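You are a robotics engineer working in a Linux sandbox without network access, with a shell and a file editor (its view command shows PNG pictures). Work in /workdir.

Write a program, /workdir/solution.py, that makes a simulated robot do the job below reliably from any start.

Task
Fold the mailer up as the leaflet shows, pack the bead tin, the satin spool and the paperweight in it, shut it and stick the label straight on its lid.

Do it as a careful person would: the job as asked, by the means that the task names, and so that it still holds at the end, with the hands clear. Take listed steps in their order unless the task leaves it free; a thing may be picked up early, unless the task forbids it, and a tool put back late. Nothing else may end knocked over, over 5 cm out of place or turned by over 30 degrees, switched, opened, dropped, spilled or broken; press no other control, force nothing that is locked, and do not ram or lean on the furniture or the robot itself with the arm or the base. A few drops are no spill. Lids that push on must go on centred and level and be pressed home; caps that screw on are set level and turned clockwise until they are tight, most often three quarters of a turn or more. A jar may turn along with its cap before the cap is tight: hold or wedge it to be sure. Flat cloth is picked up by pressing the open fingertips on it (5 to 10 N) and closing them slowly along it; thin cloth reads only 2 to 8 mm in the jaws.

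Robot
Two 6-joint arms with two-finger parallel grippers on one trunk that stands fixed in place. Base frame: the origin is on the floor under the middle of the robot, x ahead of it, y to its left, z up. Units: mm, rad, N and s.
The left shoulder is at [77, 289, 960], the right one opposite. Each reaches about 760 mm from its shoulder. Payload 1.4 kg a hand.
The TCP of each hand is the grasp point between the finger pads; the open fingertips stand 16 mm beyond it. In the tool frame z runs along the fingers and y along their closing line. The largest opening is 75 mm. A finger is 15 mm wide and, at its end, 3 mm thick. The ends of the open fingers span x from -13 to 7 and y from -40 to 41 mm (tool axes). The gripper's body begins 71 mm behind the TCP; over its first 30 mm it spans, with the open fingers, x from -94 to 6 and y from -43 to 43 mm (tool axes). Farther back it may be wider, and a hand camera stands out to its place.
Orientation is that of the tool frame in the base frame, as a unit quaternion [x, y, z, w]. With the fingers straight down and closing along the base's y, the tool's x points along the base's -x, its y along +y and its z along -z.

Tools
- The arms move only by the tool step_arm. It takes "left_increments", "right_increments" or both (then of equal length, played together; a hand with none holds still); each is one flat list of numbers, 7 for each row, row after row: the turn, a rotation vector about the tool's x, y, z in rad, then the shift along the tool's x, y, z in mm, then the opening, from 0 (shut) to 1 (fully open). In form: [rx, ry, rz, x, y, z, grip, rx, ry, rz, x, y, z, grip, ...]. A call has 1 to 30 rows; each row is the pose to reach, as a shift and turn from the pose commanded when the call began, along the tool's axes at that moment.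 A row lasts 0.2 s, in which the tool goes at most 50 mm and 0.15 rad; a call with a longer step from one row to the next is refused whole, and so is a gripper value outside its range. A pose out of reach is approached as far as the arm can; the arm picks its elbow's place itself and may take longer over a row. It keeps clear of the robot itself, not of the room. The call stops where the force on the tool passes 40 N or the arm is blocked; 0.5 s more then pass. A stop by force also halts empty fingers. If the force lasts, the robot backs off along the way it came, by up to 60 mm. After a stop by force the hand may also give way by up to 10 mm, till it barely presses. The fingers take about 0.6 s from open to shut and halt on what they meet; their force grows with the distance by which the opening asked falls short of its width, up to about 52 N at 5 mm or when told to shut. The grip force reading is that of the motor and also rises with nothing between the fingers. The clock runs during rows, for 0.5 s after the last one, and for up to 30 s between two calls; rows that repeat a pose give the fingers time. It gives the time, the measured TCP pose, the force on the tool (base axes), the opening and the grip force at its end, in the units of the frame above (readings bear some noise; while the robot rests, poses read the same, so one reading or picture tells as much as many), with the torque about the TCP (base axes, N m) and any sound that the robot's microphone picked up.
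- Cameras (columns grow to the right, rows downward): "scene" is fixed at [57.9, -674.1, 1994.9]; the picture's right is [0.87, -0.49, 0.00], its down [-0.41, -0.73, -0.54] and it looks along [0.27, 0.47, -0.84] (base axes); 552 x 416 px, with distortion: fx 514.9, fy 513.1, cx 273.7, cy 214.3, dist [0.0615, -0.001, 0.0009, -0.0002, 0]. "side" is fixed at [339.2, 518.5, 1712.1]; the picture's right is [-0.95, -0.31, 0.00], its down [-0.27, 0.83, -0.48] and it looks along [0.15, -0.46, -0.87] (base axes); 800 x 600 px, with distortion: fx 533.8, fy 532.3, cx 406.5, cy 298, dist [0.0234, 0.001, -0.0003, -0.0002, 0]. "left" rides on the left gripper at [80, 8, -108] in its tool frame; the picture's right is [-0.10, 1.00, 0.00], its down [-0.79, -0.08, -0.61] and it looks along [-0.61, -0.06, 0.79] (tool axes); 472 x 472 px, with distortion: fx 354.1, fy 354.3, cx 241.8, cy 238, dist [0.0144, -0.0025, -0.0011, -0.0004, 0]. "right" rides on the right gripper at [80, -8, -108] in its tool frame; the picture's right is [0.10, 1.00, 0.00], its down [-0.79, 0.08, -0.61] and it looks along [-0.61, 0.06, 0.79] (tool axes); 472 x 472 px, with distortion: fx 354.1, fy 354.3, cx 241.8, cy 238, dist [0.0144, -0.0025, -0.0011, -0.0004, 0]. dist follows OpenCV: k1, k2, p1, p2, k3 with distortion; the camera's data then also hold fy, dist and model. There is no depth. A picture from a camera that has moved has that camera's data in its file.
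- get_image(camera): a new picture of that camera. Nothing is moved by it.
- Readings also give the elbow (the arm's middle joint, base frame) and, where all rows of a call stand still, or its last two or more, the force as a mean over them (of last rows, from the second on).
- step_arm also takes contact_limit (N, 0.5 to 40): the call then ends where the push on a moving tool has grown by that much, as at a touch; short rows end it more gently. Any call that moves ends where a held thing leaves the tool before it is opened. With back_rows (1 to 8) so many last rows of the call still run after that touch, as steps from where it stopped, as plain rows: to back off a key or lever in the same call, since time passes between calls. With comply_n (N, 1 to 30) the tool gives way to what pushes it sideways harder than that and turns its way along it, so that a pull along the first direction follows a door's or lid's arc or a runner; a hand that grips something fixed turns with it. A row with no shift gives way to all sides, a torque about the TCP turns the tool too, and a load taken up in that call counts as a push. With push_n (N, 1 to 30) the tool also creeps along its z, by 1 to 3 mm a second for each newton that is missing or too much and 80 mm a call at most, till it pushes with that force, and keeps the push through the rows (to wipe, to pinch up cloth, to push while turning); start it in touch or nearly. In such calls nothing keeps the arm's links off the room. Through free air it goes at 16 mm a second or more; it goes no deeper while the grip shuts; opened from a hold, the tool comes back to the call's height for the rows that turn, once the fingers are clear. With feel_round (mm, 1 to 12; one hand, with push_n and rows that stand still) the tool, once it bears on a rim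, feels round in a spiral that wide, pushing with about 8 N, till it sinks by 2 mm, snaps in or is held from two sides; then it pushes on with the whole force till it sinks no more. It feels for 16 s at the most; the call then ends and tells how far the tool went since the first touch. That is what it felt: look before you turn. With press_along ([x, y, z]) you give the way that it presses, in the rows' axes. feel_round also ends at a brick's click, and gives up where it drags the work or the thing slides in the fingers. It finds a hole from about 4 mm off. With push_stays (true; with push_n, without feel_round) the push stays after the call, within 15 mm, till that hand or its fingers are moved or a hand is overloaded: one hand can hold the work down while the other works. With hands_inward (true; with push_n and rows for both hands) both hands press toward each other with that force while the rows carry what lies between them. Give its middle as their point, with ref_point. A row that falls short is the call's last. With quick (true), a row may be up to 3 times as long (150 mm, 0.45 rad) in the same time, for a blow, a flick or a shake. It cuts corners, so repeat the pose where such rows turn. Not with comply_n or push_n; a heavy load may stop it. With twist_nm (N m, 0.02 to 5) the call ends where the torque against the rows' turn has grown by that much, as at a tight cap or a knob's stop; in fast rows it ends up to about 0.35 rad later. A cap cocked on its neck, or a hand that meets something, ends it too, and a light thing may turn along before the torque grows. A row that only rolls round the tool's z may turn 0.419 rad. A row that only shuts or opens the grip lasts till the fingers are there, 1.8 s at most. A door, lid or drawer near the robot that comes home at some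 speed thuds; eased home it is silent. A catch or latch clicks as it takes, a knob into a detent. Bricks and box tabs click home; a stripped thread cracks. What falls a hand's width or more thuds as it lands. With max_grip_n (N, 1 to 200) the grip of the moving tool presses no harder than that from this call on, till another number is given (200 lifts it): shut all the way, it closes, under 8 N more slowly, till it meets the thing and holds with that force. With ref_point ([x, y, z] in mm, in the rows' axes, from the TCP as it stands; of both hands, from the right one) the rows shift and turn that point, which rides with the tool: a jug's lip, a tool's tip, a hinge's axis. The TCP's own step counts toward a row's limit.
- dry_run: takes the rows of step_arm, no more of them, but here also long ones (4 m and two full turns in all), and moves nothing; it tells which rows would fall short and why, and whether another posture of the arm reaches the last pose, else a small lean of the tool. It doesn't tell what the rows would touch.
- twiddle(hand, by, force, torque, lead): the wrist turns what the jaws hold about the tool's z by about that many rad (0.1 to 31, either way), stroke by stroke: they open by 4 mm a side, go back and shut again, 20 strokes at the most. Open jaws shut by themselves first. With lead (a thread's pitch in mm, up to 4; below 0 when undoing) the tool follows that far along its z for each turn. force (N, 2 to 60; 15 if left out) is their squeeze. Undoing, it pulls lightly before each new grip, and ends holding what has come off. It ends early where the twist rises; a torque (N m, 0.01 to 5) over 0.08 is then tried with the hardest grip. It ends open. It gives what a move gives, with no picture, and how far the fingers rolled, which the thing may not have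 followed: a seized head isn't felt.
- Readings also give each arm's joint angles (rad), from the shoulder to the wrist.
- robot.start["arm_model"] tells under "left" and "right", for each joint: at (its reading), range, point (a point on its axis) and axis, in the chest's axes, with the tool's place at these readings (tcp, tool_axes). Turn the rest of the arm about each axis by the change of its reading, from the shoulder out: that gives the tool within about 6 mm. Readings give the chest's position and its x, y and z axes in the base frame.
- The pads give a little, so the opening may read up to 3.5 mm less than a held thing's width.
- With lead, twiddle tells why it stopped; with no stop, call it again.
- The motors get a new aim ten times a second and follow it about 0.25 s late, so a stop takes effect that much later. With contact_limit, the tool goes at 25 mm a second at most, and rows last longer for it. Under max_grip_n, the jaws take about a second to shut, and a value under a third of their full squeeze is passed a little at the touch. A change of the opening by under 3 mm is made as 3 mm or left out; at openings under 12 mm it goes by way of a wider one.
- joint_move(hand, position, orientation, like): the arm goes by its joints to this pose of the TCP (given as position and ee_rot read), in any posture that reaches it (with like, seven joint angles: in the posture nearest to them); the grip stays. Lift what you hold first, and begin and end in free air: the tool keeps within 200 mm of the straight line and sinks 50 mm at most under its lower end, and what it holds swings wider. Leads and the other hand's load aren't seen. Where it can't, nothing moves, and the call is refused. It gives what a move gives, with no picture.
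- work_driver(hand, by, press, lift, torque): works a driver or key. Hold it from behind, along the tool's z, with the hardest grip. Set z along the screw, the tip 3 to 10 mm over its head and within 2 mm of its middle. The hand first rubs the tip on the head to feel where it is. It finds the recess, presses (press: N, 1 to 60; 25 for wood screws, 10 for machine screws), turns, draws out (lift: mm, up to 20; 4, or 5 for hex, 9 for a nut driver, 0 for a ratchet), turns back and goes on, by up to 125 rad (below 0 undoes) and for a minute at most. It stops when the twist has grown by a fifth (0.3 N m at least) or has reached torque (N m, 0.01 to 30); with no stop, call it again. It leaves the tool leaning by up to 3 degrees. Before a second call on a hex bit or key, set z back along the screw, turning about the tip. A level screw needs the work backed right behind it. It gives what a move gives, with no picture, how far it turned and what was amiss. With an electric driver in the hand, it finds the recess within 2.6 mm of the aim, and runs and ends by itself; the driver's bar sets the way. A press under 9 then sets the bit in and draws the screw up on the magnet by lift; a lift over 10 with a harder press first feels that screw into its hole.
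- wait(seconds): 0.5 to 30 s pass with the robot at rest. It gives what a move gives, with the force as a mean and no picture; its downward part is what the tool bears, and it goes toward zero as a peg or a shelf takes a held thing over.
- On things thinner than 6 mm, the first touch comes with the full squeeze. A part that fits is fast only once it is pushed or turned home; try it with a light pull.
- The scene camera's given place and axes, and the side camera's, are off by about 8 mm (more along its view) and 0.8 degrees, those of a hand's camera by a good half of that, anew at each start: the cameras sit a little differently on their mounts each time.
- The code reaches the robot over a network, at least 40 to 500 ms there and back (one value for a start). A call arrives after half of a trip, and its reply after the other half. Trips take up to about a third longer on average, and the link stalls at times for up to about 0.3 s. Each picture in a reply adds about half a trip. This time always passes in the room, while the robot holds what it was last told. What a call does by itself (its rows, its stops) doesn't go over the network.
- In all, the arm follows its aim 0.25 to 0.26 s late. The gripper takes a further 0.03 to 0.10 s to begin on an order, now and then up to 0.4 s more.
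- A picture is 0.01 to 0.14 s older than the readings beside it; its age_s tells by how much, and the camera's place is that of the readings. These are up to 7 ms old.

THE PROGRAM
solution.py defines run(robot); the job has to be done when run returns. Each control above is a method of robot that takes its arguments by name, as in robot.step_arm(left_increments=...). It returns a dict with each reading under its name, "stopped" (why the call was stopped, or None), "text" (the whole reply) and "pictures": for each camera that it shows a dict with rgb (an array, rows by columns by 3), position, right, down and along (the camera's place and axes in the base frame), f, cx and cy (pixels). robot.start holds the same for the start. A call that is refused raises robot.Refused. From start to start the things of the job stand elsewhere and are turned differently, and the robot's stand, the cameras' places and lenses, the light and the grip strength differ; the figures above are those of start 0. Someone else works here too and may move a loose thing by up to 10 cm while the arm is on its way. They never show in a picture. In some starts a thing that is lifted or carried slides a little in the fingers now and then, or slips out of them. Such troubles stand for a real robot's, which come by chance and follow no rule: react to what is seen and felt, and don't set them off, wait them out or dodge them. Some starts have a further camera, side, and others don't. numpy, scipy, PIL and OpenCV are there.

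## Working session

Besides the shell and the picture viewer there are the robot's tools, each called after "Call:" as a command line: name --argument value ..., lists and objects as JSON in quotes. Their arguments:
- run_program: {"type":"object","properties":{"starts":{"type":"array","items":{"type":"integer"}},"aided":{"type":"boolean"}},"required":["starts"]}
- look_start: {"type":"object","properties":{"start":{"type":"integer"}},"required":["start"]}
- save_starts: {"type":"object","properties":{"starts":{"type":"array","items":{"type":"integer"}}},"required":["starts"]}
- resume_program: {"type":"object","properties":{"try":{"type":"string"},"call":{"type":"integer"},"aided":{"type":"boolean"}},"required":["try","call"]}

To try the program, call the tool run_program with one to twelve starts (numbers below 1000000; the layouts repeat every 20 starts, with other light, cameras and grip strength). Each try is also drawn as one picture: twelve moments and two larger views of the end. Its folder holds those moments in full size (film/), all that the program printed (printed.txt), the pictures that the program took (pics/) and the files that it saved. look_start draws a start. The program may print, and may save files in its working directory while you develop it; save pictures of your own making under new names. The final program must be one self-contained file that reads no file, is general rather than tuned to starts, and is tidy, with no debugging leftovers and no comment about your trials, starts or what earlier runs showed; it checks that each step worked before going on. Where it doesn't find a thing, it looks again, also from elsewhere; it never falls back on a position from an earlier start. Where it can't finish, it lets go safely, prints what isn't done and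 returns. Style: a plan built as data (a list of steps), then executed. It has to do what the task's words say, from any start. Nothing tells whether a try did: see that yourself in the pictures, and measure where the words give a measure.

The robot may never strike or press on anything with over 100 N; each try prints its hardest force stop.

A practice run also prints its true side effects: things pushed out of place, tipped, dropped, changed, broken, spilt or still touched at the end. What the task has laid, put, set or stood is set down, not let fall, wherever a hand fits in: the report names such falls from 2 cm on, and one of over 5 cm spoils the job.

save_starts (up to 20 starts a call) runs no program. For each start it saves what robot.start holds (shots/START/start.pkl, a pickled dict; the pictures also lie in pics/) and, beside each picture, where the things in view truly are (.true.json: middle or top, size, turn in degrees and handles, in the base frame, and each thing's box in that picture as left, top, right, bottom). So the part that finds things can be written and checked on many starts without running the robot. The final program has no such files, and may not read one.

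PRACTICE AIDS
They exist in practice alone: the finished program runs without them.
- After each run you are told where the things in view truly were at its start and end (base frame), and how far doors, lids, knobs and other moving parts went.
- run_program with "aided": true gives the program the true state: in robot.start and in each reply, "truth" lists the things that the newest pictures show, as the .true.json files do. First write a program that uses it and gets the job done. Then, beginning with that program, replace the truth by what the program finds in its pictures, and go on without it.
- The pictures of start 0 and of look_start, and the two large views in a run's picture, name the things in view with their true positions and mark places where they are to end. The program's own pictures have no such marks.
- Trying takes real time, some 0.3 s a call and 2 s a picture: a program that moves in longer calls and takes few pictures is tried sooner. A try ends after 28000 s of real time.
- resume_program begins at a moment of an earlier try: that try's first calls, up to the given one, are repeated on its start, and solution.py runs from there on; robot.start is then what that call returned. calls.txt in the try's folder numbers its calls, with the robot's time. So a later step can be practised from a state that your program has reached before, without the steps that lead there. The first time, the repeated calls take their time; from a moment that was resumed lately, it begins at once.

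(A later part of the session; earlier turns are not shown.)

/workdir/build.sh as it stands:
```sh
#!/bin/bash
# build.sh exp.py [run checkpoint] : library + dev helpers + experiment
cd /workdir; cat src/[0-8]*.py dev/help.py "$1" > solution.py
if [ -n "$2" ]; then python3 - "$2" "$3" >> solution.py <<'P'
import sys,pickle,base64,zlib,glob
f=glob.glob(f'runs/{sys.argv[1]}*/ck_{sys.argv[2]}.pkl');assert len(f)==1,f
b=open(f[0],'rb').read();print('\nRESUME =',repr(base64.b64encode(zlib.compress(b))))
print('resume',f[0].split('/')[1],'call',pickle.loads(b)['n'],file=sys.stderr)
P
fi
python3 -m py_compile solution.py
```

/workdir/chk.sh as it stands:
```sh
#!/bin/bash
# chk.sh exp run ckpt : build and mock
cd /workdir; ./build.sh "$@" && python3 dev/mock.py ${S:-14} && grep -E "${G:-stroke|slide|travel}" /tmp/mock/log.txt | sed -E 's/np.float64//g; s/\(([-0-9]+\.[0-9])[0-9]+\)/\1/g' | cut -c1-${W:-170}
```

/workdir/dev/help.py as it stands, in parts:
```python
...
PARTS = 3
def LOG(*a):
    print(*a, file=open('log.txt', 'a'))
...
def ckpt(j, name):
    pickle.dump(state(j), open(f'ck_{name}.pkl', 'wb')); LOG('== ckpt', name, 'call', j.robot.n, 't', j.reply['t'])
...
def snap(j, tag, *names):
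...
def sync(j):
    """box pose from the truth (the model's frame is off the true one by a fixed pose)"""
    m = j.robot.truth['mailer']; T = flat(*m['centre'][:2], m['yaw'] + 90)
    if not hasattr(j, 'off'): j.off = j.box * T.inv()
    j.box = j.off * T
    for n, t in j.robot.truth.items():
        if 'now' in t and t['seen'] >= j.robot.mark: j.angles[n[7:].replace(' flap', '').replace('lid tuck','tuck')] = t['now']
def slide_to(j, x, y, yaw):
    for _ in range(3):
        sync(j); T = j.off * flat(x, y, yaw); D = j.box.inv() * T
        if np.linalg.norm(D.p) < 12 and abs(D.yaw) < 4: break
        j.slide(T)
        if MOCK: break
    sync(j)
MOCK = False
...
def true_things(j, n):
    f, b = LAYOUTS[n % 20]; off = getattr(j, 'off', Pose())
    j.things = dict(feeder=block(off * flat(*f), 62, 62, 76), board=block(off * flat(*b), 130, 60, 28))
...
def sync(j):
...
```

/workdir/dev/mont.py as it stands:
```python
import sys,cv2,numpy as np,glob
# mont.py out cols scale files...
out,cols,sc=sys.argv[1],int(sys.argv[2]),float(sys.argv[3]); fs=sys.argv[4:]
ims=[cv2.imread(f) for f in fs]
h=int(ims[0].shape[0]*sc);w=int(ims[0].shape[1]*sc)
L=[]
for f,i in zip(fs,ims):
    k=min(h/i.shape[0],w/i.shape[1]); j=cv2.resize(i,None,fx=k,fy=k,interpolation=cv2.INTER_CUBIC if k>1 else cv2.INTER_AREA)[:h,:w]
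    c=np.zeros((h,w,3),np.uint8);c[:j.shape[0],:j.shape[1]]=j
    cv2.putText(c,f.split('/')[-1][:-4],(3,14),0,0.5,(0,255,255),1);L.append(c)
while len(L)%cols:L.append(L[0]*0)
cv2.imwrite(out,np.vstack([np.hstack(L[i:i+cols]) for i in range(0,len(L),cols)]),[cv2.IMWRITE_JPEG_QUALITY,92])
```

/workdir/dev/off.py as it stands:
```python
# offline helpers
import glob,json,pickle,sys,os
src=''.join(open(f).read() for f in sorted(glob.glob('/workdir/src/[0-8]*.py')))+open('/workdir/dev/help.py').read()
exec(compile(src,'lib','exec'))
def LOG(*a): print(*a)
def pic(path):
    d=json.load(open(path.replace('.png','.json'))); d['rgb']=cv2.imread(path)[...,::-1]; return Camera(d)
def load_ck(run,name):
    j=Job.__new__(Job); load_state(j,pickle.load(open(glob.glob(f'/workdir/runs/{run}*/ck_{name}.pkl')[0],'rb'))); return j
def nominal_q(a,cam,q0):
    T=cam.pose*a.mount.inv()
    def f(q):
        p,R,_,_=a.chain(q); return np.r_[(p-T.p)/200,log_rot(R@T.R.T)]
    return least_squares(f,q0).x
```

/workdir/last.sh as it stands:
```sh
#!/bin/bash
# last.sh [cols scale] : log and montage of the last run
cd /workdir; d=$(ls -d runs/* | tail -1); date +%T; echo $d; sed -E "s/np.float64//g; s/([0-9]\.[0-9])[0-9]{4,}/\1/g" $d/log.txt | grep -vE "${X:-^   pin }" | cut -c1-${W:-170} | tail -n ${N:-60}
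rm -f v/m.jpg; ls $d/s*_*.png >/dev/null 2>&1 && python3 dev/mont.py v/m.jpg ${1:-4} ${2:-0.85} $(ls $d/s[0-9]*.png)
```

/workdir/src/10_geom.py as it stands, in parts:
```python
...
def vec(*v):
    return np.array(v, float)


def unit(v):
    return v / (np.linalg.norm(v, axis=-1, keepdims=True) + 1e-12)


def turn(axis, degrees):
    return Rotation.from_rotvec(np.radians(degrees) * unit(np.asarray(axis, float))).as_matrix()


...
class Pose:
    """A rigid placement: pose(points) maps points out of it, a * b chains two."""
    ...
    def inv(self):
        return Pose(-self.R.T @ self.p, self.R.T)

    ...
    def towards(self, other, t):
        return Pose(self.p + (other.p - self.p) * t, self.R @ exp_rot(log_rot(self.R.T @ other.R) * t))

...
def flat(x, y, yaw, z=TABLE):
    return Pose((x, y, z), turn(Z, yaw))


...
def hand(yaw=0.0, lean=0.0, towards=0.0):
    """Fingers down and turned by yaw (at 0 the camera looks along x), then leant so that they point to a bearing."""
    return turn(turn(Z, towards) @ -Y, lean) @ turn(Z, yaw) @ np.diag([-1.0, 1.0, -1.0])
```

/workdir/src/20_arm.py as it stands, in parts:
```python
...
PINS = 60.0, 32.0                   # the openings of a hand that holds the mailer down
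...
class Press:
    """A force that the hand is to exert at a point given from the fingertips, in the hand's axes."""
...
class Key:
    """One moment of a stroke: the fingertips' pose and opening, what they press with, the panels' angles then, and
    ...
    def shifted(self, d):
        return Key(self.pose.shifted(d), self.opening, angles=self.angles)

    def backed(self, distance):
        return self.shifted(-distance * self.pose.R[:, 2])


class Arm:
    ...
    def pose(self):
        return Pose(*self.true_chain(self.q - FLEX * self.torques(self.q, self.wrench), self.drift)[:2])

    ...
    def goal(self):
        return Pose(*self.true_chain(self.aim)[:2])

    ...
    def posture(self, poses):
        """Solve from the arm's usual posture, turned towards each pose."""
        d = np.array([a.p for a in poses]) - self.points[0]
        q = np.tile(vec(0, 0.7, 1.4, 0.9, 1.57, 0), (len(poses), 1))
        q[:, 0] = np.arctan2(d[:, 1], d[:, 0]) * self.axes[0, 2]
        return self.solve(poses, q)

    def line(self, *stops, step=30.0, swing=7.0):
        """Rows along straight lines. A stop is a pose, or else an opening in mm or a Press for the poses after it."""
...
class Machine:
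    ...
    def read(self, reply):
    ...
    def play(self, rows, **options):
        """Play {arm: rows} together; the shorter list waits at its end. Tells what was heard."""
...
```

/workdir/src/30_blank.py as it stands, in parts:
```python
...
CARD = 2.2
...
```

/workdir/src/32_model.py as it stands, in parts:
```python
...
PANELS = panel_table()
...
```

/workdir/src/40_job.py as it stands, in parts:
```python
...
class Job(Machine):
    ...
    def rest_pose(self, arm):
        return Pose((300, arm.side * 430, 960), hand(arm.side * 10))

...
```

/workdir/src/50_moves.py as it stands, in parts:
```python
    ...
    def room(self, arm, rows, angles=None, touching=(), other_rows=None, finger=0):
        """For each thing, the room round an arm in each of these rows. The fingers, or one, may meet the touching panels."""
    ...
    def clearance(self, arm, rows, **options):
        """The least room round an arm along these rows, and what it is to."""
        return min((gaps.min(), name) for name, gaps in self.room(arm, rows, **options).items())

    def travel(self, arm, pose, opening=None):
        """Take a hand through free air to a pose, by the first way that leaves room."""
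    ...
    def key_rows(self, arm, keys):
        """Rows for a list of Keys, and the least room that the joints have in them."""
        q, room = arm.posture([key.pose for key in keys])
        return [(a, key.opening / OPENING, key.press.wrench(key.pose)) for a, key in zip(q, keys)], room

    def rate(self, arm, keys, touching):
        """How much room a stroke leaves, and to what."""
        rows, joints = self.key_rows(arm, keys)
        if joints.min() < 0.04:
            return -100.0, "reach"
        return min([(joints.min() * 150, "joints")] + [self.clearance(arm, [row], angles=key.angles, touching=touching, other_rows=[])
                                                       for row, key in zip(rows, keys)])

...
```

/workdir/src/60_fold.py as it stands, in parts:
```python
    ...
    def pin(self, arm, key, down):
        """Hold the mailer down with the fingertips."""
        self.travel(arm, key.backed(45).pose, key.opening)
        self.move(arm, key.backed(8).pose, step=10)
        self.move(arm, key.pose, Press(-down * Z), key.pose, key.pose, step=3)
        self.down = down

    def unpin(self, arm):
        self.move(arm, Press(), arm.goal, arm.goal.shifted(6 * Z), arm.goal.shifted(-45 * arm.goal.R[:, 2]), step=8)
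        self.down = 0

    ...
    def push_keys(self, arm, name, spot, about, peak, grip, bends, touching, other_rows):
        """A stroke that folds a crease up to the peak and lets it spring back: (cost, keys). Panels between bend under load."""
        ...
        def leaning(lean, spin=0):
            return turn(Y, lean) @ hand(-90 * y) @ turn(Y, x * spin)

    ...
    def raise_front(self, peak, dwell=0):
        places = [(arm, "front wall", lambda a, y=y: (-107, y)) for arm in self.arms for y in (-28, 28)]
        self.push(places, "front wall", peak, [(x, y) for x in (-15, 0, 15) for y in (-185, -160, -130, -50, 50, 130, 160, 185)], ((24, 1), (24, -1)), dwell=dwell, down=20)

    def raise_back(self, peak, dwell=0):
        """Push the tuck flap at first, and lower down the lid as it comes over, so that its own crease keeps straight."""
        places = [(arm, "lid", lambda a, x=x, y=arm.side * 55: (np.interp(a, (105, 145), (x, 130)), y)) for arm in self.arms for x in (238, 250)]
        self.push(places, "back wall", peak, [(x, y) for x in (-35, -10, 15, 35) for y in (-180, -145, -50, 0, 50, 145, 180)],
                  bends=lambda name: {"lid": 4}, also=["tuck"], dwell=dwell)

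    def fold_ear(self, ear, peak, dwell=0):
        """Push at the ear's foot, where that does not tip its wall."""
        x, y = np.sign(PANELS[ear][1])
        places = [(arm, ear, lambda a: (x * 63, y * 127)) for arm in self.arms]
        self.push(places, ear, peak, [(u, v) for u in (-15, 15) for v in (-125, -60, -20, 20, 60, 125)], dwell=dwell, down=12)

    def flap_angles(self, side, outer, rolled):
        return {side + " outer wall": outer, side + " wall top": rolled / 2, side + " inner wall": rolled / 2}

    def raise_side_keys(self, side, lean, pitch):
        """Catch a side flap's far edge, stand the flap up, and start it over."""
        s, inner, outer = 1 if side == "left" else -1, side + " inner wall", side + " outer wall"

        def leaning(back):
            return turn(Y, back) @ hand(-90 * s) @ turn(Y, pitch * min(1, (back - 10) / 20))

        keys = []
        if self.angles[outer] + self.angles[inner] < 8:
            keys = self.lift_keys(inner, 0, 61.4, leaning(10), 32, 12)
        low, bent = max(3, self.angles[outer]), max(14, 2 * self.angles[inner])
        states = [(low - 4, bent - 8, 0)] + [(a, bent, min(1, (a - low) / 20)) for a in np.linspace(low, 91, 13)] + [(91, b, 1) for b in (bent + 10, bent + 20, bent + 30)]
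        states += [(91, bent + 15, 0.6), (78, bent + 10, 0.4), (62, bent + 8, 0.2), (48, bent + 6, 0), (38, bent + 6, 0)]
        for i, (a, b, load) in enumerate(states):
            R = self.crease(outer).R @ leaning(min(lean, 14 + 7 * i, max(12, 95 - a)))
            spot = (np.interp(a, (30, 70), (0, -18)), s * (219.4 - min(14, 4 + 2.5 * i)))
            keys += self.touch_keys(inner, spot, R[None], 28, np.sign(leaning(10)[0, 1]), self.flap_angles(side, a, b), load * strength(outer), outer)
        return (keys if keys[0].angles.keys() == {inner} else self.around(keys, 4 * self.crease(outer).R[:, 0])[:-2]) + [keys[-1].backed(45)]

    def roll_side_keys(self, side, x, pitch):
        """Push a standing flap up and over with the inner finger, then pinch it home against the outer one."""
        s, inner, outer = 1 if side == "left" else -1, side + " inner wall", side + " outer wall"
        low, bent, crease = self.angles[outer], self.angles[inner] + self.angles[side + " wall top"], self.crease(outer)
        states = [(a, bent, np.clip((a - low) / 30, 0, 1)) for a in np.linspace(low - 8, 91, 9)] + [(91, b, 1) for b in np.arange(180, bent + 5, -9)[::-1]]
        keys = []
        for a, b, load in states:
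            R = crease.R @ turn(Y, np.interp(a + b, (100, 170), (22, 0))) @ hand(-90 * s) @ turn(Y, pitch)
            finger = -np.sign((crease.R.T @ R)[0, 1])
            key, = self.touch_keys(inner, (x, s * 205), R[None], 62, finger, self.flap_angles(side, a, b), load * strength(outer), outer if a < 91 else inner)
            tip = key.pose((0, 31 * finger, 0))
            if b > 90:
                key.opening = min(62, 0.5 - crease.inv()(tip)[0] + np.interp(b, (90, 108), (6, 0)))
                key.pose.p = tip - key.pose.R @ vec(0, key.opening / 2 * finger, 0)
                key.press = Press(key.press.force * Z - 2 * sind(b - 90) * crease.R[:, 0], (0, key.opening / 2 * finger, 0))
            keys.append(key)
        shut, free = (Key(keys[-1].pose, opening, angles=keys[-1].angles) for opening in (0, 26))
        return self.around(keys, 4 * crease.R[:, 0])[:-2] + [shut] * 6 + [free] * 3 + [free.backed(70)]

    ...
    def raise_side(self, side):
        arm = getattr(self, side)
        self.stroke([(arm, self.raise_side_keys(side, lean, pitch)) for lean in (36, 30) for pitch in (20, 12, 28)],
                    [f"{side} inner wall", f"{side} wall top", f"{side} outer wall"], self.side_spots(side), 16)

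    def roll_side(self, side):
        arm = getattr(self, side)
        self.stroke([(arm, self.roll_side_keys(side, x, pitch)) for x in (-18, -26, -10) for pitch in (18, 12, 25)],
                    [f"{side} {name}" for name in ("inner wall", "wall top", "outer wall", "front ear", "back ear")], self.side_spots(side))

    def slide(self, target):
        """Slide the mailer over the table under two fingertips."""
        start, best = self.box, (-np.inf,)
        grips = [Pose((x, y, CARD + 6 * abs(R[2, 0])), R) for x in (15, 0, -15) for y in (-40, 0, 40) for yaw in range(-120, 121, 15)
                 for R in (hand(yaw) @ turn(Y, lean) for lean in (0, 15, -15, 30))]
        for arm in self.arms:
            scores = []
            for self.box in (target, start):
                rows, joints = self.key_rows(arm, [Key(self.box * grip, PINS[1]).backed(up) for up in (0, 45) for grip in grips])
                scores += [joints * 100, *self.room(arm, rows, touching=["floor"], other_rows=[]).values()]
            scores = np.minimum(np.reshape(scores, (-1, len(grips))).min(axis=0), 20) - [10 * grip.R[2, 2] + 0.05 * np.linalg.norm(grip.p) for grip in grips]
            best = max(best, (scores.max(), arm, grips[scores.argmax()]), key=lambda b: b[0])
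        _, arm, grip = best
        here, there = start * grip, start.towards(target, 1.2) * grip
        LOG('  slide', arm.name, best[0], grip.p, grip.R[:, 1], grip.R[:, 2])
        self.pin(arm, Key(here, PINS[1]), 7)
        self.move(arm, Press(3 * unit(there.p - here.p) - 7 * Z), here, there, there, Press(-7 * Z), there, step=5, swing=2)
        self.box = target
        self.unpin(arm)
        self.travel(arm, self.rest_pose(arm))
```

View /workdir/start0/pics/000_side.png

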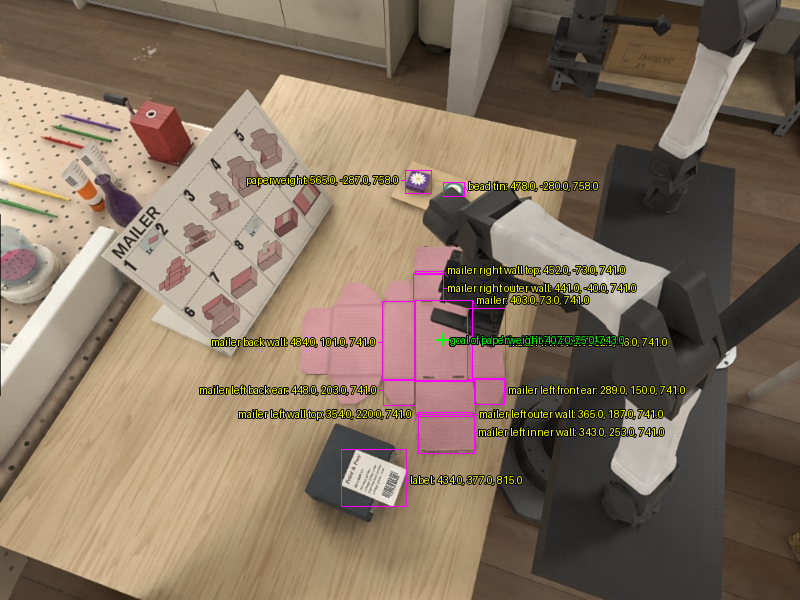

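```bash
cd /workdir && cat > dev/e4.py <<'E'
def experiment(j):
    global PARTS; PARTS=2
    true_things(j,14); snap(j,'a'); sync(j)
    slide_to(j,365,96,4); snap(j,'a'); sync(j); ckpt(j,'near')
    for ear in ('left back ear','right back ear','left front ear','right front ear'):
        j.fold_ear(ear,155,8); snap(j,'e'); sync(j); ckpt(j,ear.replace(' ',''))
        if not MOCK and j.angles[ear]<50: return
E
time G='push|slide|travel' W=200 ./chk.sh dev/e4.py 055 front
```

```text
mock t 204 ok
  slide left 9.46350595905556 [-15.  -40.    3.8] [1. 0. 0.] [-0.   0.3 -1. ]
   travel left -26 tuck
   travel left -12 tuck
  push left back ear 155 [(21.0), inf] 24.726271501772164 ('left back ear', (0, 0), 7.3) ('left', (-0.8, 'feeder'), 'slant', [2, 2, 2, 1, 1, 1, 1])
  push right back ear 155 [(89.0), (20.9)] 22.19781829689591 ('right back ear', (0, 0), 10.8) ('right', (1.5, 'front wall'), 'slant', [2, 2, 1, 1, 1, 2, 1, 1])
  push left front ear 155 [(8.3), inf] 12.37538629688745 ('left front ear', (0, 0), 7.0) ('left', (2.6, 'left lid wing'), 'slant', [18, 3, 2, 2, 2, 2, 2, 2])
  push right front ear 155 [(42.2), (15.4)] 16.204726575901137 ('right front ear', (0, 0), 12.0) ('right', (1.4, 'right outer wall'), 'slant', [2, 6, 2, 2, 2, 2, 2, 2])resume 055_start14 call 158

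real	0m32.560s
user	0m35.580s
sys	0m0.446s
```

```bash
cd /workdir && python3 - <<'E'
s=open('src/60_fold.py').read()
i=s.index('    def slide(self, target):')
s=s[:i]+'''    def slide(self, target):
        """Slide the mailer over the table, with two fingertips on each of its side flaps."""
        start, keys = self.box, {}
        for arm in self.arms:
            grips = [Pose((0, arm.side * y, CARD + 6 * abs(R[2, 0])), R) for y in (115, 135, 180, 200) for yaw in range(-120, 121, 15)
                     for R in (hand(yaw) @ turn(Y, lean) for lean in (0, 15, -15, 30))]
            scores = []
            for self.box in (target, start):
                rows, joints = self.key_rows(arm, [Key(self.box * grip, PINS[1]).backed(up) for up in (0, 45) for grip in grips])
                scores += [joints * 100, *self.room(arm, rows, touching=[n for n in PANELS if "wall" in n and arm.name in n], other_rows=[]).values()]
            scores = np.minimum(np.reshape(scores, (-1, len(grips))).min(axis=0), 20) - [10 * grip.R[2, 2] + 0.02 * abs(grip.p[1]) for grip in grips]
            keys[arm] = grips[scores.argmax()]
            LOG('  slide', arm.name, scores.max(), keys[arm].p, keys[arm].R[:, 1], keys[arm].R[:, 2])
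        for arm, grip in keys.items():
            self.pin(arm, Key(start * grip, PINS[1]), 6)
        count = 2 + int(max(np.linalg.norm((target * grip).p - (start * grip).p) for grip in keys.values()) / 4)
        rows = {}
        for arm, grip in keys.items():
            way = [start.towards(target, t) * grip for t in np.linspace(0, 1.1, count)]
            rows[arm] = arm.line(Press(2.5 * unit(way[-1].p - way[0].p) - 6 * Z), *way, way[-1], Press(-6 * Z), way[-1])
        self.play(rows)
        self.box = target
        for arm in self.arms:
            self.unpin(arm)
            self.travel(arm, self.rest_pose(arm))
'''
open('src/60_fold.py','w').write(s)
E
sed -i 's/slide_to(j,365,96,4)/slide_to(j,365,86,4)/' dev/e4.py
time G='push|slide|travel' W=200 ./chk.sh dev/e4.py 055 front
```

```text
mock t 215 ok
  slide left 25.36099176714623 [  0.  200.    3.8] [-0.9  0.5  0. ] [ 0.1  0.2 -1. ]
  slide right 26.009962845885532 [   0.  -180.     2.2] [1.  0.3 0. ] [ 0.  0. -1.]
  push left back ear 155 [(15.9), inf] 19.627526383991864 ('left back ear', (0, 0), 7.3) ('left', (3.0, 'left lid wing'), 'slant', [2, 2, 2, 1, 1, 1, 1])
  push right back ear 155 [(1017.6), (22.2)] 23.488767460702213 ('right back ear', (0, 0), 10.8) ('right', (1.5, 'front wall'), 'slant', [2, 2, 1, 1, 1, 2, 1, 1])
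  push left front ear 155 [(8.9), inf] 12.971710434173831 ('left front ear', (0, 0), 7.0) ('left', (2.6, 'left lid wing'), 'slant', [18, 3, 2, 2, 2, 2, 2, 2])
  push right front ear 155 [(44.1), (15.4)] 16.200620857865182 ('right front ear', (0, 0), 12.0) ('right', (1.4, 'right outer wall'), 'slant', [2, 2, 2, 2, 2, 2, 2, 2])resume 055_start14 call 158

real	0m31.152s
user	0m34.426s
sys	0m0.318s
```

Call:
resume_program --try "055_start14" --call 158 --aided true

```text
start 14: the program ran to its end; ended at 773 s after 83 calls; force stops 0; side effects: none; picture: runs/056_start14/film.png
truly, at the start (base frame, mm): mailer middle [356.0, 108.0, 741.0], turned -88.0 degrees; bead tin middle [399.0, -214.0, 758.0], turned -74.0 degrees; mailer inside top [360.0, 108.0, 743.0], turned -88.0 degrees; satin spool middle [312.0, -230.0, 758.0], turned -74.0 degrees; paperweight middle [482.0, -185.0, 758.0], turned -68.0 degrees; label middle [371.0, 424.0, 815.0], turned -107.0 degrees; mailer left outer wall middle [352.0, 228.0, 741.0], turned to -0.0 degrees (shut 90.0, open 0.0); mailer left wall top middle [350.0, 263.0, 741.0], turned to 0.0 degrees (shut 90.0, open 0.0); mailer left front ear middle [268.0, 213.0, 741.0], turned to -0.0 degrees (shut 90.0, open 0.0); mailer left back ear middle [436.0, 220.0, 741.0], turned to 0.0 degrees (shut 90.0, open 0.0); mailer front wall middle [271.0, 105.0, 741.0], turned to 0.0 degrees (shut 90.0, open 0.0); mailer left inner wall middle [349.0, 297.0, 741.0], turned to 0.0 degrees (shut 90.0, open 0.0); mailer back wall middle [442.0, 111.0, 741.0], turned to -0.0 degrees (shut 90.0, open 0.0); mailer left lid wing middle [522.0, 215.0, 741.0], turned to 0.0 degrees (shut 90.0, open 0.0); mailer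 lid middle [526.0, 115.0, 741.0], turned to -0.0 degrees (shut 90.0, open 0.0); mailer right outer wall middle [361.0, -12.0, 741.0], turned to -0.0 degrees (shut 90.0, open 0.0)
truly, at the end (base frame, mm): mailer middle [380.0, 88.0, 742.0], turned -86.0 degrees; bead tin middle [399.0, -214.0, 758.0], turned -74.0 degrees; satin spool middle [312.0, -230.0, 758.0], turned -74.0 degrees; paperweight middle [482.0, -185.0, 758.0], turned -68.0 degrees; label middle [371.0, 424.0, 815.0], turned -107.0 degrees; label feeder middle [408.0, 412.0, 777.0], turned -107.0 degrees; mailer left inner wall middle [368.0, 276.0, 742.0], turned to 0.1 degrees (shut 90.0, open 0.0); mailer left lid wing middle [439.0, 192.0, 856.0], turned to 0.0 degrees (shut 90.0, open 0.0); mailer left wall top middle [370.0, 242.0, 742.0], turned to 0.6 degrees (shut 90.0, open 0.0); mailer left outer wall middle [372.0, 207.0, 741.0], turned to -0.0 degrees (shut 90.0, open 0.0); mailer left front ear middle [340.0, 170.0, 775.0], turned to 89.8 degrees (shut 90.0, open 0.0); order picking board middle [398.0, -209.0, 744.0], turned -74.0 degrees; mailer left back ear middle [412.0, 173.0, 776.0], turned to 94.7 degrees (shut 90.0, open 0.0); mailer tuck flap middle [443.0, 92.0, 935.0], turned to 0.1 degrees (shut 90.0, open 0.0); mailer lid middle [446.0, 92.0, 855.0], turned to 14.7 degrees (shut 90.0, open 0.0); mailer front wall middle [321.0, 84.0, 772.0], turned to 82.2 degrees (shut 90.0, open 0.0)
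truly, parts that move: mailer left outer wall turns from 90 (shut) to 0 (open) degrees: -0 at the start, -0.1 to 0.7 on the way, -0 at the end; mailer left wall top turns from 90 (shut) to 0 (open) degrees: 0 at the start, -0.1 to 1.1 on the way, 0.6 at the end; mailer left front ear turns from 90 (shut) to 0 (open) degrees: -0 at the start, -22.5 to 150.8 on the way, 89.8 at the end; mailer left back ear turns from 90 (shut) to 0 (open) degrees: 0 at the start, -5.9 to 159.5 on the way, 94.7 at the end; mailer front wall turns from 90 (shut) to 0 (open) degrees: 0 at the start, 0 to 154.9 on the way, 82.2 at the end; mailer left inner wall turns from 90 (shut) to 0 (open) degrees: 0 at the start, 0 to 1.2 on the way, 0.1 at the end; mailer back wall turns from 90 (shut) to 0 (open) degrees: -0 at the start, -0 to 89.6 on the way, 77.3 at the end; mailer left lid wing turns from 90 (shut) to 0 (open) degrees: 0 at the start, 0 to 0 on the way, 0 at the end
```

```bash
cd /workdir && N=60 X='^   pin |^[0-9]+ pin|push' ./last.sh 3 0.9
```

```text
03:17:34
runs/056_start14
159 snap a | M407,96,742 7 t0 Liw=1.0 Lwt=1.0 Lfe=-22.5 Lbe=-5.8 lid=15.4
  state fw=92? bw=90? lid=15 Lfe=-22 Lbe=-6 Rfe=-26? Rbe=-12?
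  state fw=92? bw=90? lid=15 Lfe=-22 Lbe=-6 Rfe=-26? Rbe=-12?
  slide left 25.0 [  0.  200.    3.8] [-0.9  0.5  0. ] [ 0.1  0.2 -1. ]
  slide right 26.0 [   0.  -180.     2.2] [1.  0.3 0. ] [ 0.  0. -1.]
  state fw=92 bw=87 lid=15 Lfe=-22 Lbe=-6 Rfe=-26 Rbe=-12
  slide left 25.6 [  0.  200.    3.8] [-1.  0.  0.] [ 0.   0.3 -1. ]
  slide right 26.4 [   0.  -180.     2.2] [1.  0.3 0. ] [ 0.  0. -1.]
  state fw=91 bw=87 lid=15 Lfe=-22 Lbe=-6 Rfe=-26 Rbe=-12
  slide left 25.6 [  0.  200.    3.8] [-1.  0.  0.] [ 0.   0.3 -1. ]
  slide right 26.4 [   0.  -180.     2.2] [1.  0.3 0. ] [ 0.  0. -1.]
  state fw=91 bw=87 lid=15 Lfe=-22 Lbe=-6 Rfe=-26 Rbe=-12
193 snap a | M376,89,742 3 t0 Lwt=-0.1
  state fw=91 bw=87 lid=15 Lfe=-22 Lbe=-6 Rfe=-26 Rbe=-12
== ckpt near call 193 t 553.4
198 {' back ear': 74} l at[11.7 99.6 11.4] err[-4.2 -3.7 -0.7] felt[-0.7 -0.3 1.1] op0.0 | M376,89,742 3 t0 Lbe=81.3
199 {' back ear': 155} l at[39.7 48. 15.7] err[6.2 0.2 4.5] felt[0.9 -0.2 0.3] op0.0 | M376,89,742 3 t0 Lbe=159.5 bw=80.8
201 off | M376,89,742 3 t0 Lbe=94.8
205 snap e | M376,89,741 3 t0 
  state fw=91 bw=81 lid=15 Lfe=-22 Lbe=95 Rfe=-26 Rbe=-12
== ckpt leftbackear call 205 t 602.8
210 {' back ear': 65} r at[ 20.2 -106.7  15.2] err[-0.6 2.7 -0.4] felt[-1.  0.7 0.6] op0.0 | M376,89,743 3 t1 Rbe=68.4
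211 {' back ear': 155} r at[41.7 -47.5 18. ] err[6.9 0.3 4.7] felt[1.5 1. -0.3] op0.0 | M376,89,742 3 t0 bw=77.4 Rbe=166.5
213 off | M376,89,741 3 t0 Rbe=99.1
217 snap e | M376,88,741 3 t0 
  state fw=91 bw=77 lid=15 Lfe=-22 Lbe=95 Rfe=-26 Rbe=99
== ckpt rightbackear call 217 t 654.4
222 {'front ear': 65} l at[-29.1 116.6  5.7] err[-10.7  7.9 -3.6] felt[2.7 -3.3 -4.2] op0.0 | M377,88,742 3 t0 Lfe=40.8
223 {'front ear': 155} l at[-25.2 53.2  6.2] err[4.1 3.8 -3.3] felt[-0.5 -0.9 0.4] op0.0 | M377,88,743 3 t1 Lfe=150.4 fw=82.1
225 off | M377,88,742 3 t0 Liw=0.1 Lfe=89.9
229 snap e | M377,88,742 3 t0 
  state fw=81 bw=77 lid=15 Lfe=90 Lbe=95 Rfe=-26 Rbe=99
== ckpt leftfrontear call 229 t 710.6
234 {'front ear': 64} r at[-27. -113.9  8.7] err[-6.5 -5.1 -6.6] felt[1. 1.1 0.3] op0.0 | M380,88,741 4 t0 Rfe=50.6
235 {'front ear': 155} r at[-25.8 -53.3 12.1] err[5.1 -3.7 -1.7] felt[-0.3 1.3 -0.4] op0.0 | M380,88,741 4 t0 Rfe=149.7
237 off | M380,88,741 4 t0 Rfe=90.1
241 snap e | M380,88,742 4 t0 
  state fw=82 bw=77 lid=15 Lfe=90 Lbe=95 Rfe=90 Rbe=99
== ckpt rightfrontear call 241 t 772.5
```

View /workdir/v/m.jpg

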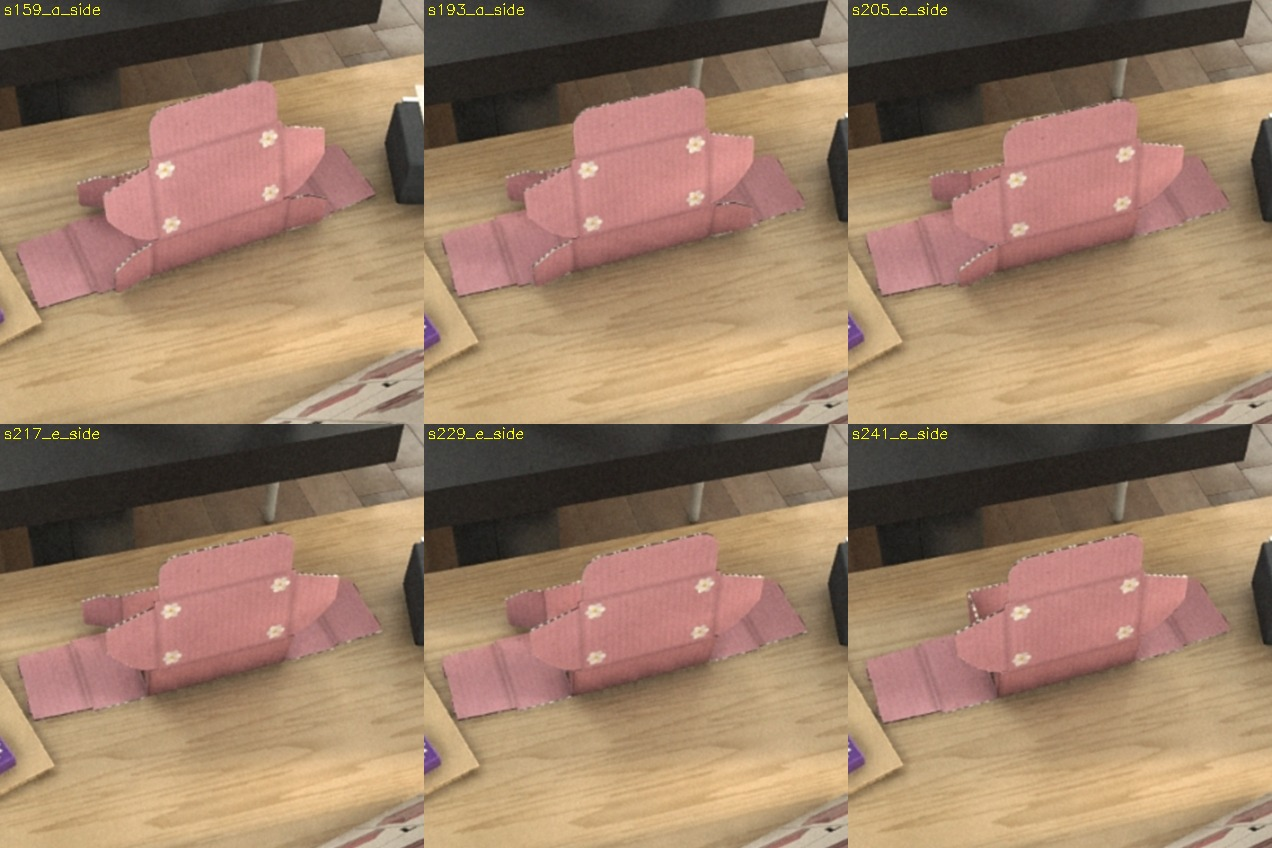

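```bash
cd /workdir && python3 - <<'E'
s=open('src/60_fold.py').read()
s=s.replace('''        self.play(rows)
        self.box = target
''','''        self.play(rows)
        for _ in range(3):
            lags = {arm: ((target * grip).p - arm.pose.p) * vec(1, 1, 0) for arm, grip in keys.items()}
            LOG('   lag', *lags.values())
            if np.linalg.norm(list(lags.values()), axis=1).max() > 3:
                self.play({arm: arm.line(*[arm.goal.shifted(lag)] * 2, step=4) for arm, lag in lags.items()})
        self.play({arm: arm.line(Press(-6 * Z), *[Pose((*arm.pose.p[:2], arm.goal.p[2]), arm.goal.R)] * 2, step=5) for arm in self.arms})
        self.box = target
''').replace("np.linspace(0, 1.1, count)","np.linspace(0, 1, count)").replace("*way, way[-1], Press(-6 * Z), way[-1])","*way, way[-1])")
open('src/60_fold.py','w').write(s)
E
cat > dev/e4.py <<'E'
def experiment(j):
    global PARTS; PARTS=2
    true_things(j,14)
    j.raise_back(95); snap(j,'b'); sync(j)
    if MOCK: j.angles['back wall']=89
    j.raise_front(95); snap(j,'f'); sync(j); ckpt(j,'square')
    if MOCK: j.angles['front wall']=89
    PARTS=4
    j.raise_side('right'); snap(j,'s'); sync(j); ckpt(j,'rside')
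    if not MOCK and j.angles['right outer wall']<30: return
    PARTS=8
    j.roll_side('right'); snap(j,'r'); sync(j); ckpt(j,'rroll')
E
time G='push|stroke|slide|travel' W=200 ./chk.sh dev/e4.py 056 rightfrontear
```

```text
EXC
mock t 58 Traceback (most recent call last):
  File "solution.py", line 1239, in run
  File "solution.py", line 1288, in experiment
  File "solution.py", line 1116, in raise_side
  File "solution.py", line 963, in stroke
Failed: there is no room to fold the right inner wall


  push back wall 95 [(1.2), (1.1), (1.4), (1.2)] 1.0848607902572158 ('lid', (0, 0), 15.5) ('left', (34.6, 'left lid wing'), 'slant', [5, 7])
  push front wall 95 [(0.1), (0.0), (0.1), (0.0), (0.0), (0.2), (0.0), (0.3)] 0.012726212653275192 ('front wall', (24, 1), 15.5) ('right', (32.7, 'trunk'), 'slant', [1])
  stroke ['right inner wall', 'right wall top', 'right outer wall'] (-17.2, 0) (-17.2, 'tuck') [(-17, 'tuck', 0), (-17, 'tuck', 3), (-18, 'tuck', 1), (-18, 'tuck', 4), (-100, 'reach', 2), (-100, 'reac
  File "solution.py", line 963, in strokeresume 056_start14 call 241

real	0m23.046s
user	0m22.478s
sys	0m0.302s
```

```bash
cd /workdir && python3 - <<'E'
s=open('src/60_fold.py').read()
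s=s.replace('''        def leaning(back):
            return turn(Y, back) @ hand(-90 * s) @ turn(Y, pitch * min(1, (back - 10) / 20))
''','''        def leaning(back, a=0):
            return turn(Y, back) @ hand(-90 * s) @ turn(Y, np.interp(a, (5, 55), (0, pitch)))
''').replace("leaning(min(lean, 14 + 7 * i, max(12, 95 - a)))","leaning(min(lean, 14 + 7 * i, max(12, 95 - a)), a)")
open('src/60_fold.py','w').write(s)
E
cat > /tmp/t.py <<'E'
exec(open('/workdir/dev/off.py').read())
j=load_ck('056','rightfrontear'); j.angles.update({'back wall':89,'front wall':89})
def table(j,arm,keys,touch,every=2):
    rows,jt=j.key_rows(arm,keys)
    print(' '.join(f"{round(max(k.angles.values()))}:{round(jt[i]*100)}/{round(c[0])}{c[1][-4:]}" for i,k in list(enumerate(keys))[::every] for c in [j.clearance(arm,[rows[i]],angles=k.angles,touching=touch,other_rows=[])]))
for side in ('right','left'):
    arm=getattr(j,side); T=[f"{side} {name}" for name in ("inner wall", "wall top", "outer wall")]
    for lean,pitch in ((36,25),(36,35),(30,30)):
        print(side,lean,pitch); table(j,arm,j.raise_side_keys(side,lean,pitch)[8:],T)
    j.angles.update(j.flap_angles(side,47,30))
    for x,pitch in ((-18,25),(-18,35),(-26,30)):
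        print(side,x,pitch); table(j,arm,j.roll_side_keys(side,x,pitch),T+[side+' front ear',side+' back ear'],3)
    j.angles.update(j.flap_angles(side,0,0))
E
python3 /tmp/t.py
```

```text
right 36 25
24:90/14oard 19:92/10oard 10:95/2oard 3:102/-1oard 10:97/15oard 25:72/44oard 40:45/27wing 54:19/6wing 69:11/2wing 84:-100/-4tuck 91:-100/-7tuck 91:-100/-11tuck 78:-12/-10tuck 48:30/10wing 38:29/46wing
right 36 35
24:90/14oard 19:92/10oard 10:95/2oard 3:102/-1oard 10:93/15oard 25:59/43oard 40:21/24wing 54:-26/5wing 69:-100/-1wing 84:-100/-9tuck 91:-100/-9tuck 91:-100/-7wing 78:-100/-7lid 48:-3/6wing 38:3/44wing
right 30 30
24:90/14oard 19:92/10oard 10:95/2oard 3:102/-1oard 10:95/15oard 25:63/44oard 40:31/23wing 54:-3/3wing 69:-11/-1wing 84:-100/-6lid 91:-100/-10tuck 91:-100/-8tuck 78:-100/-4tuck 48:12/5wing 38:14/39wing
right -18 25
39:15/41wing 46:21/24wing 65:15/-2wing 84:4/-3lid 91:-100/-4tuck 91:-100/-7lid 91:-100/-11lid 91:-100/-15lid 91:-100/-16wing 91:-100/-14wing 91:-100/-14wing 91:-100/-14wing 91:-100/-14wing
right -18 35
39:-17/41wall 46:-13/19wall 65:-26/-3wing 84:-100/-3wing 91:-100/-11lid 91:-100/-9wing 91:-100/-17wing 91:-100/-21wing 91:-100/-22wing 91:-100/-20wing 91:-100/-20wing 91:-100/-20wing 91:-100/-20wing
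right -26 30
39:4/36wall 46:9/22wall 65:3/0wing 84:-11/-1wing 91:-100/-10lid 91:-100/-8wing 91:-100/-17wing 91:-100/-21wing 91:-100/-22wing 91:-100/-21wing 91:-100/-21wing 91:-100/-21wing 91:-100/-21wing
left 36 25
24:80/12eder 19:81/9eder 10:84/5eder 3:87/-9eder 10:67/-1eder 25:37/15eder 40:16/27wing 54:-2/5wing 69:2/2wing 84:-2/-10tuck 91:-2/-9tuck 91:0/-9tuck 78:0/-10tuck 48:6/10wing 38:-1/47wing
left 36 35
24:80/12eder 19:81/9eder 10:84/5eder 3:87/-9eder 10:64/-1eder 25:27/12eder 40:-2/24wing 54:-28/4wing 69:-24/-1wing 84:-29/-4wing 91:-30/-6tuck 91:-30/-8tuck 78:-26/-4wing 48:-17/7wing 38:-20/44wing
left 30 30
24:80/12eder 19:81/9eder 10:84/5eder 3:87/-9eder 10:66/-1eder 25:36/18eder 40:10/23wing 54:-12/2wing 69:-11/-2wing 84:-15/-9tuck 91:-15/-11tuck 91:-14/-16tuck 78:-12/-9tuck 48:-3/5wing 38:-7/39wing
left -18 25
39:-1/34eder 46:6/21eder 65:5/-2wing 84:5/-3lid 91:3/-5tuck 91:1/-4tuck 91:4/-8wing 91:10/-11lid 91:15/-7wing 91:18/-5wing 91:18/-5wing 91:18/-5wing 91:18/-5wing
left -18 35
39:-24/22eder 46:-18/8eder 65:-20/-4wing 84:-21/-3lid 91:-23/-8tuck 91:-26/-13tuck 91:-24/-16tuck 91:-19/-10lid 91:-14/-10lid 91:-10/-12lid 91:-10/-12lid 91:-10/-12lid 91:-10/-12lid
left -26 30
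39:-9/30eder 46:-2/11eder 65:-4/0wing 84:-5/-1lid 91:-6/-4wing 91:-9/-7wing 91:-5/-12wing 91:0/-7lid 91:5/-5lid 91:8/-6wing 91:8/-6wing 91:8/-6wing 91:8/-6wing
```

```bash
cd /workdir && cat > /tmp/t.py <<'E'
exec(open('/workdir/dev/off.py').read())
j=load_ck('056','rightfrontear'); j.angles.update({'back wall':89,'front wall':89})
print(j.box.p,j.box.yaw)
for side in ('right','left'):
    arm=getattr(j,side); j.angles.update(j.flap_angles(side,47,30))
    for pitch in (0,25,-25):
        k=j.roll_side_keys(side,-18,pitch)[-6]; P=j.box.inv()*k.pose; q,r=arm.posture([k.pose])
        print(side,pitch,P.p,P.R[:,0],P.R[:,2],np.degrees(q[0]),r.round(2)[0])
print(np.degrees(arm.limits).T, arm.points)
E
python3 /tmp/t.py
```

```text
[370.  90. 740.] 3.9999999999959988
right 0 [-18.  -84.1  16.9] [-1.  0.  0.] [ 0.  0. -1.] [40.9 52.1 76.3 48.6 88.3 39.6] 0.69
right 25 [-18.  -84.1  16.9] [-0.9  0.   0.4] [-0.4  0.  -0.9] [ 36.   92.2   4.8 100.9  75.   32.5] -1.0
right -25 [-18.  -84.1  16.9] [-0.9  0.  -0.4] [ 0.4 -0.  -0.9] [ 48.1  36.4 106.7  15.3 105.6  43.9] 1.19
left 0 [-18.   84.1  16.9] [-1.  0.  0.] [ 0.  0. -1.] [ 18.3  38.  104.7  42.4  88.6  26.9] 0.8
left 25 [-18.   84.1  16.9] [-0.9  0.   0.4] [-0.4  0.  -0.9] [14.7 61.7 69.6 77.6 80.6 21.6] 0.18
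left -25 [-18.   84.1  16.9] [-0.9  0.  -0.4] [ 0.4 -0.  -0.9] [ 24.3  22.6 132.9   7.2 100.4  30.7] 0.73
[[-148.  -88.    2.  -88.    2. -118.]
 [ 173.  118.  175.   88.  178.  118.]] [[  60.   300.   919.2]
 [  78.9  293.6  960.1]
 [ 153.8  268.2 1212. ]
 [ 392.2  187.5 1195.6]
 [ 428.4  175.3 1121. ]
 [ 390.4  188.4 1086.4]]
```

```bash
cd /workdir && sed -i 's/turn(Y, np.interp(a, (5, 55), (0, pitch)))/turn(Y, np.interp(a, (5, 55), (0, -pitch)))/; s/@ hand(-90 \* s) @ turn(Y, pitch)/@ hand(-90 * s) @ turn(Y, -pitch)/' src/60_fold.py && cat > /tmp/t.py <<'E'
exec(open('/workdir/dev/off.py').read())
j=load_ck('056','rightfrontear'); j.angles.update({'back wall':89,'front wall':89})
def table(j,arm,keys,touch,every=2):
    rows,jt=j.key_rows(arm,keys)
    print(' '.join(f"{round(max(k.angles.values()))}:{round(jt[i]*100)}/{round(c[0])}{c[1][-4:]}" for i,k in list(enumerate(keys))[::every] for c in [j.clearance(arm,[rows[i]],angles=k.angles,touching=touch,other_rows=[])]))
for side in ('right','left'):
    arm=getattr(j,side); T=[f"{side} {name}" for name in ("inner wall", "wall top", "outer wall")]
    for lean,pitch in ((36,25),(30,32)):
        print(side,lean,pitch); table(j,arm,j.raise_side_keys(side,lean,pitch)[12:],T)
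    j.angles.update(j.flap_angles(side,47,30))
    for x,pitch in ((-18,25),(-18,35),(-26,30)):
        print(side,x,pitch); table(j,arm,j.roll_side_keys(side,x,pitch),T+[side+' front ear',side+' back ear'],4)
    j.angles.update(j.flap_angles(side,0,0))
E
python3 /tmp/t.py
```

```text
right 36 25
10:95/2oard 3:102/-1oard 10:105/16oard 25:95/47oard 40:85/43wing 54:73/40wing 69:88/41tuck 84:114/7tuck 91:112/3tuck 91:113/-8tuck 78:108/16tuck 48:79/36wing 38:86/64wing
right 30 32
10:95/2oard 3:102/-1oard 10:105/16oard 25:96/47oard 40:80/41wing 54:68/43wing 69:77/48wing 84:105/11tuck 91:113/9tuck 91:117/-1tuck 78:97/21tuck 48:74/38wing 38:81/61wing
right -18 25
39:74/58tand 52:75/46wing 78:91/37tuck 91:113/-7tuck 91:103/-10tuck 91:112/-2lid 91:122/-16tuck 91:119/-19tuck 91:119/-19tuck 91:119/-19tuck
right -18 35
39:56/35tand 52:58/28tand 78:74/32tand 91:96/6tuck 91:111/9tuck 91:111/10tand 91:108/8wall 91:103/3wall 91:103/3wall 91:103/3wall
right -26 30
39:62/39tand 52:64/31tand 78:80/38tand 91:102/4tuck 91:114/7tuck 91:118/9tand 91:113/4wall 91:108/3wall 91:108/3wall 91:108/3wall
left 36 25
10:84/5eder 3:87/-9eder 10:81/0eder 25:87/25eder 40:84/43wing 54:66/41wing 69:68/41tuck 84:81/7tuck 91:84/3tuck 91:85/-8tuck 78:76/16tuck 48:73/37wing 38:86/64wing
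left 30 32
10:84/5eder 3:87/-9eder 10:83/0eder 25:93/32eder 40:73/41wing 54:54/40tand 69:55/45tand 84:69/11tuck 91:72/9tuck 91:73/-1tuck 78:64/21tuck 48:62/39wing 38:79/61wing
left -18 25
39:69/48eder 52:64/39tand 78:68/37tuck 91:77/-7tuck 91:86/-10tuck 91:82/-2lid 91:77/-22tuck 91:73/-27tuck 91:73/-27tuck 91:73/-27tuck
left -18 35
39:50/21tand 52:45/13tand 78:49/25tand 91:59/6tuck 91:69/8tand 91:65/8tand 91:60/8wall 91:56/3wall 91:56/3wall 91:56/3wall
left -26 30
39:57/31tand 52:51/20tand 78:56/34tand 91:65/4tuck 91:74/7tuck 91:71/8tand 91:65/2tuck 91:62/-1tuck 91:62/-1tuck 91:62/-1tuck
```

```bash
cd /workdir && cat > /tmp/t.py <<'E'
exec(open('/workdir/dev/off.py').read())
j=load_ck('056','rightfrontear'); j.angles.update({'back wall':69,'front wall':89,'lid':-8})
for cx in (370,340):
  j.box=flat(cx,90,4)
  for arm in j.arms:
    for spot in ((105,78),(95,70)):
      for grip in ((0,0),):
        c,keys=j.push_keys(arm,'back wall',lambda a:(spot[0],arm.side*spot[1]),'back wall',94,grip,{},['back wall'],[])
        if keys: P=j.box.inv()*keys[0].pose; print(cx,arm.name,spot,round(c,1),j.rate(arm,keys,['back wall']),P.R[:,0],P.R[:,2],[round(k.slant) for k in keys])
        else: print(cx,arm.name,spot,'none')
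j.box=flat(380,90,4)
for lid in (15,5,-8,-25):
  j.angles.update({'back wall':89,'lid':lid})
  for side in ('right',):
    arm=getattr(j,side); T=[f"{side} {name}" for name in ("inner wall", "wall top", "outer wall","front ear","back ear")]
    j.angles.update(j.flap_angles(side,47,30))
    print(lid,[(p,round(r[0]),r[1][-8:]) for p in (10,18,25,30,35) for r in [j.rate(arm,j.roll_side_keys(side,-18,p),T)]])
E
python3 /tmp/t.py
```

```text
370 left (105, 78) 41.0 (np.float64(-7.21036077686685), 'left lid wing') [-0.9 -0.2  0.3] [-0.  -0.9 -0.4] [17, 14, 1, 1, 1, 14, 17]
370 left (95, 70) 55.0 (np.float64(-5.455825723264077), 'left lid wing') [-0.5 -0.7  0.5] [ 0.3 -0.7 -0.6] [44, 33, 17, 2, 17, 33, 44]
370 right (105, 78) 25.7 (np.float64(0.8920234188071952), 'right lid wing') [-0.9  0.2  0.3] [ 0.   0.9 -0.4] [17, 14, 4, 5, 4, 14, 17]
370 right (95, 70) 39.4 (np.float64(-0.8880174121571915), 'right lid wing') [-0.9  0.4 -0. ] [ 0.3  0.8 -0.4] [40, 31, 22, 6, 22, 31, 40]
340 left (105, 78) 44.5 (np.float64(-7.21035999138158), 'left lid wing') [-1.  0.  0.] [-0.  -0.9 -0.4] [24, 16, 1, 1, 1, 16, 24]
340 left (95, 70) 52.6 (np.float64(-4.812272787033853), 'left lid wing') [ 0.  -0.6  0.8] [-0.  -0.8 -0.6] [38, 30, 17, 2, 17, 30, 38]
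340 right (105, 78) 25.7 (np.float64(0.892022572086109), 'right lid wing') [-0.9  0.2  0.3] [ 0.   0.9 -0.4] [17, 14, 4, 5, 4, 14, 17]
340 right (95, 70) 38.9 (np.float64(-0.8880183626980518), 'right lid wing') [-0.9  0.4 -0. ] [ 0.3  0.8 -0.4] [40, 31, 22, 6, 22, 31, 40]
15 [(10, -28, 'tuck'), (18, -40, 'tuck'), (25, -20, 'tuck'), (30, -7, 'tuck'), (35, -10, 'stand')]
5 [(10, -40, 'tuck'), (18, -18, 'tuck'), (25, 7, 'tuck'), (30, 7, 'stand'), (35, -10, 'stand')]
-8 [(10, -13, 'tuck'), (18, 17, 'lid wing'), (25, 13, 'ont wall'), (30, 7, 'stand'), (35, -10, 'stand')]
-25 [(10, 15, 'lid wing'), (18, 20, 'ont wall'), (25, 13, 'ont wall'), (30, 7, 'stand'), (35, -10, 'stand')]
```

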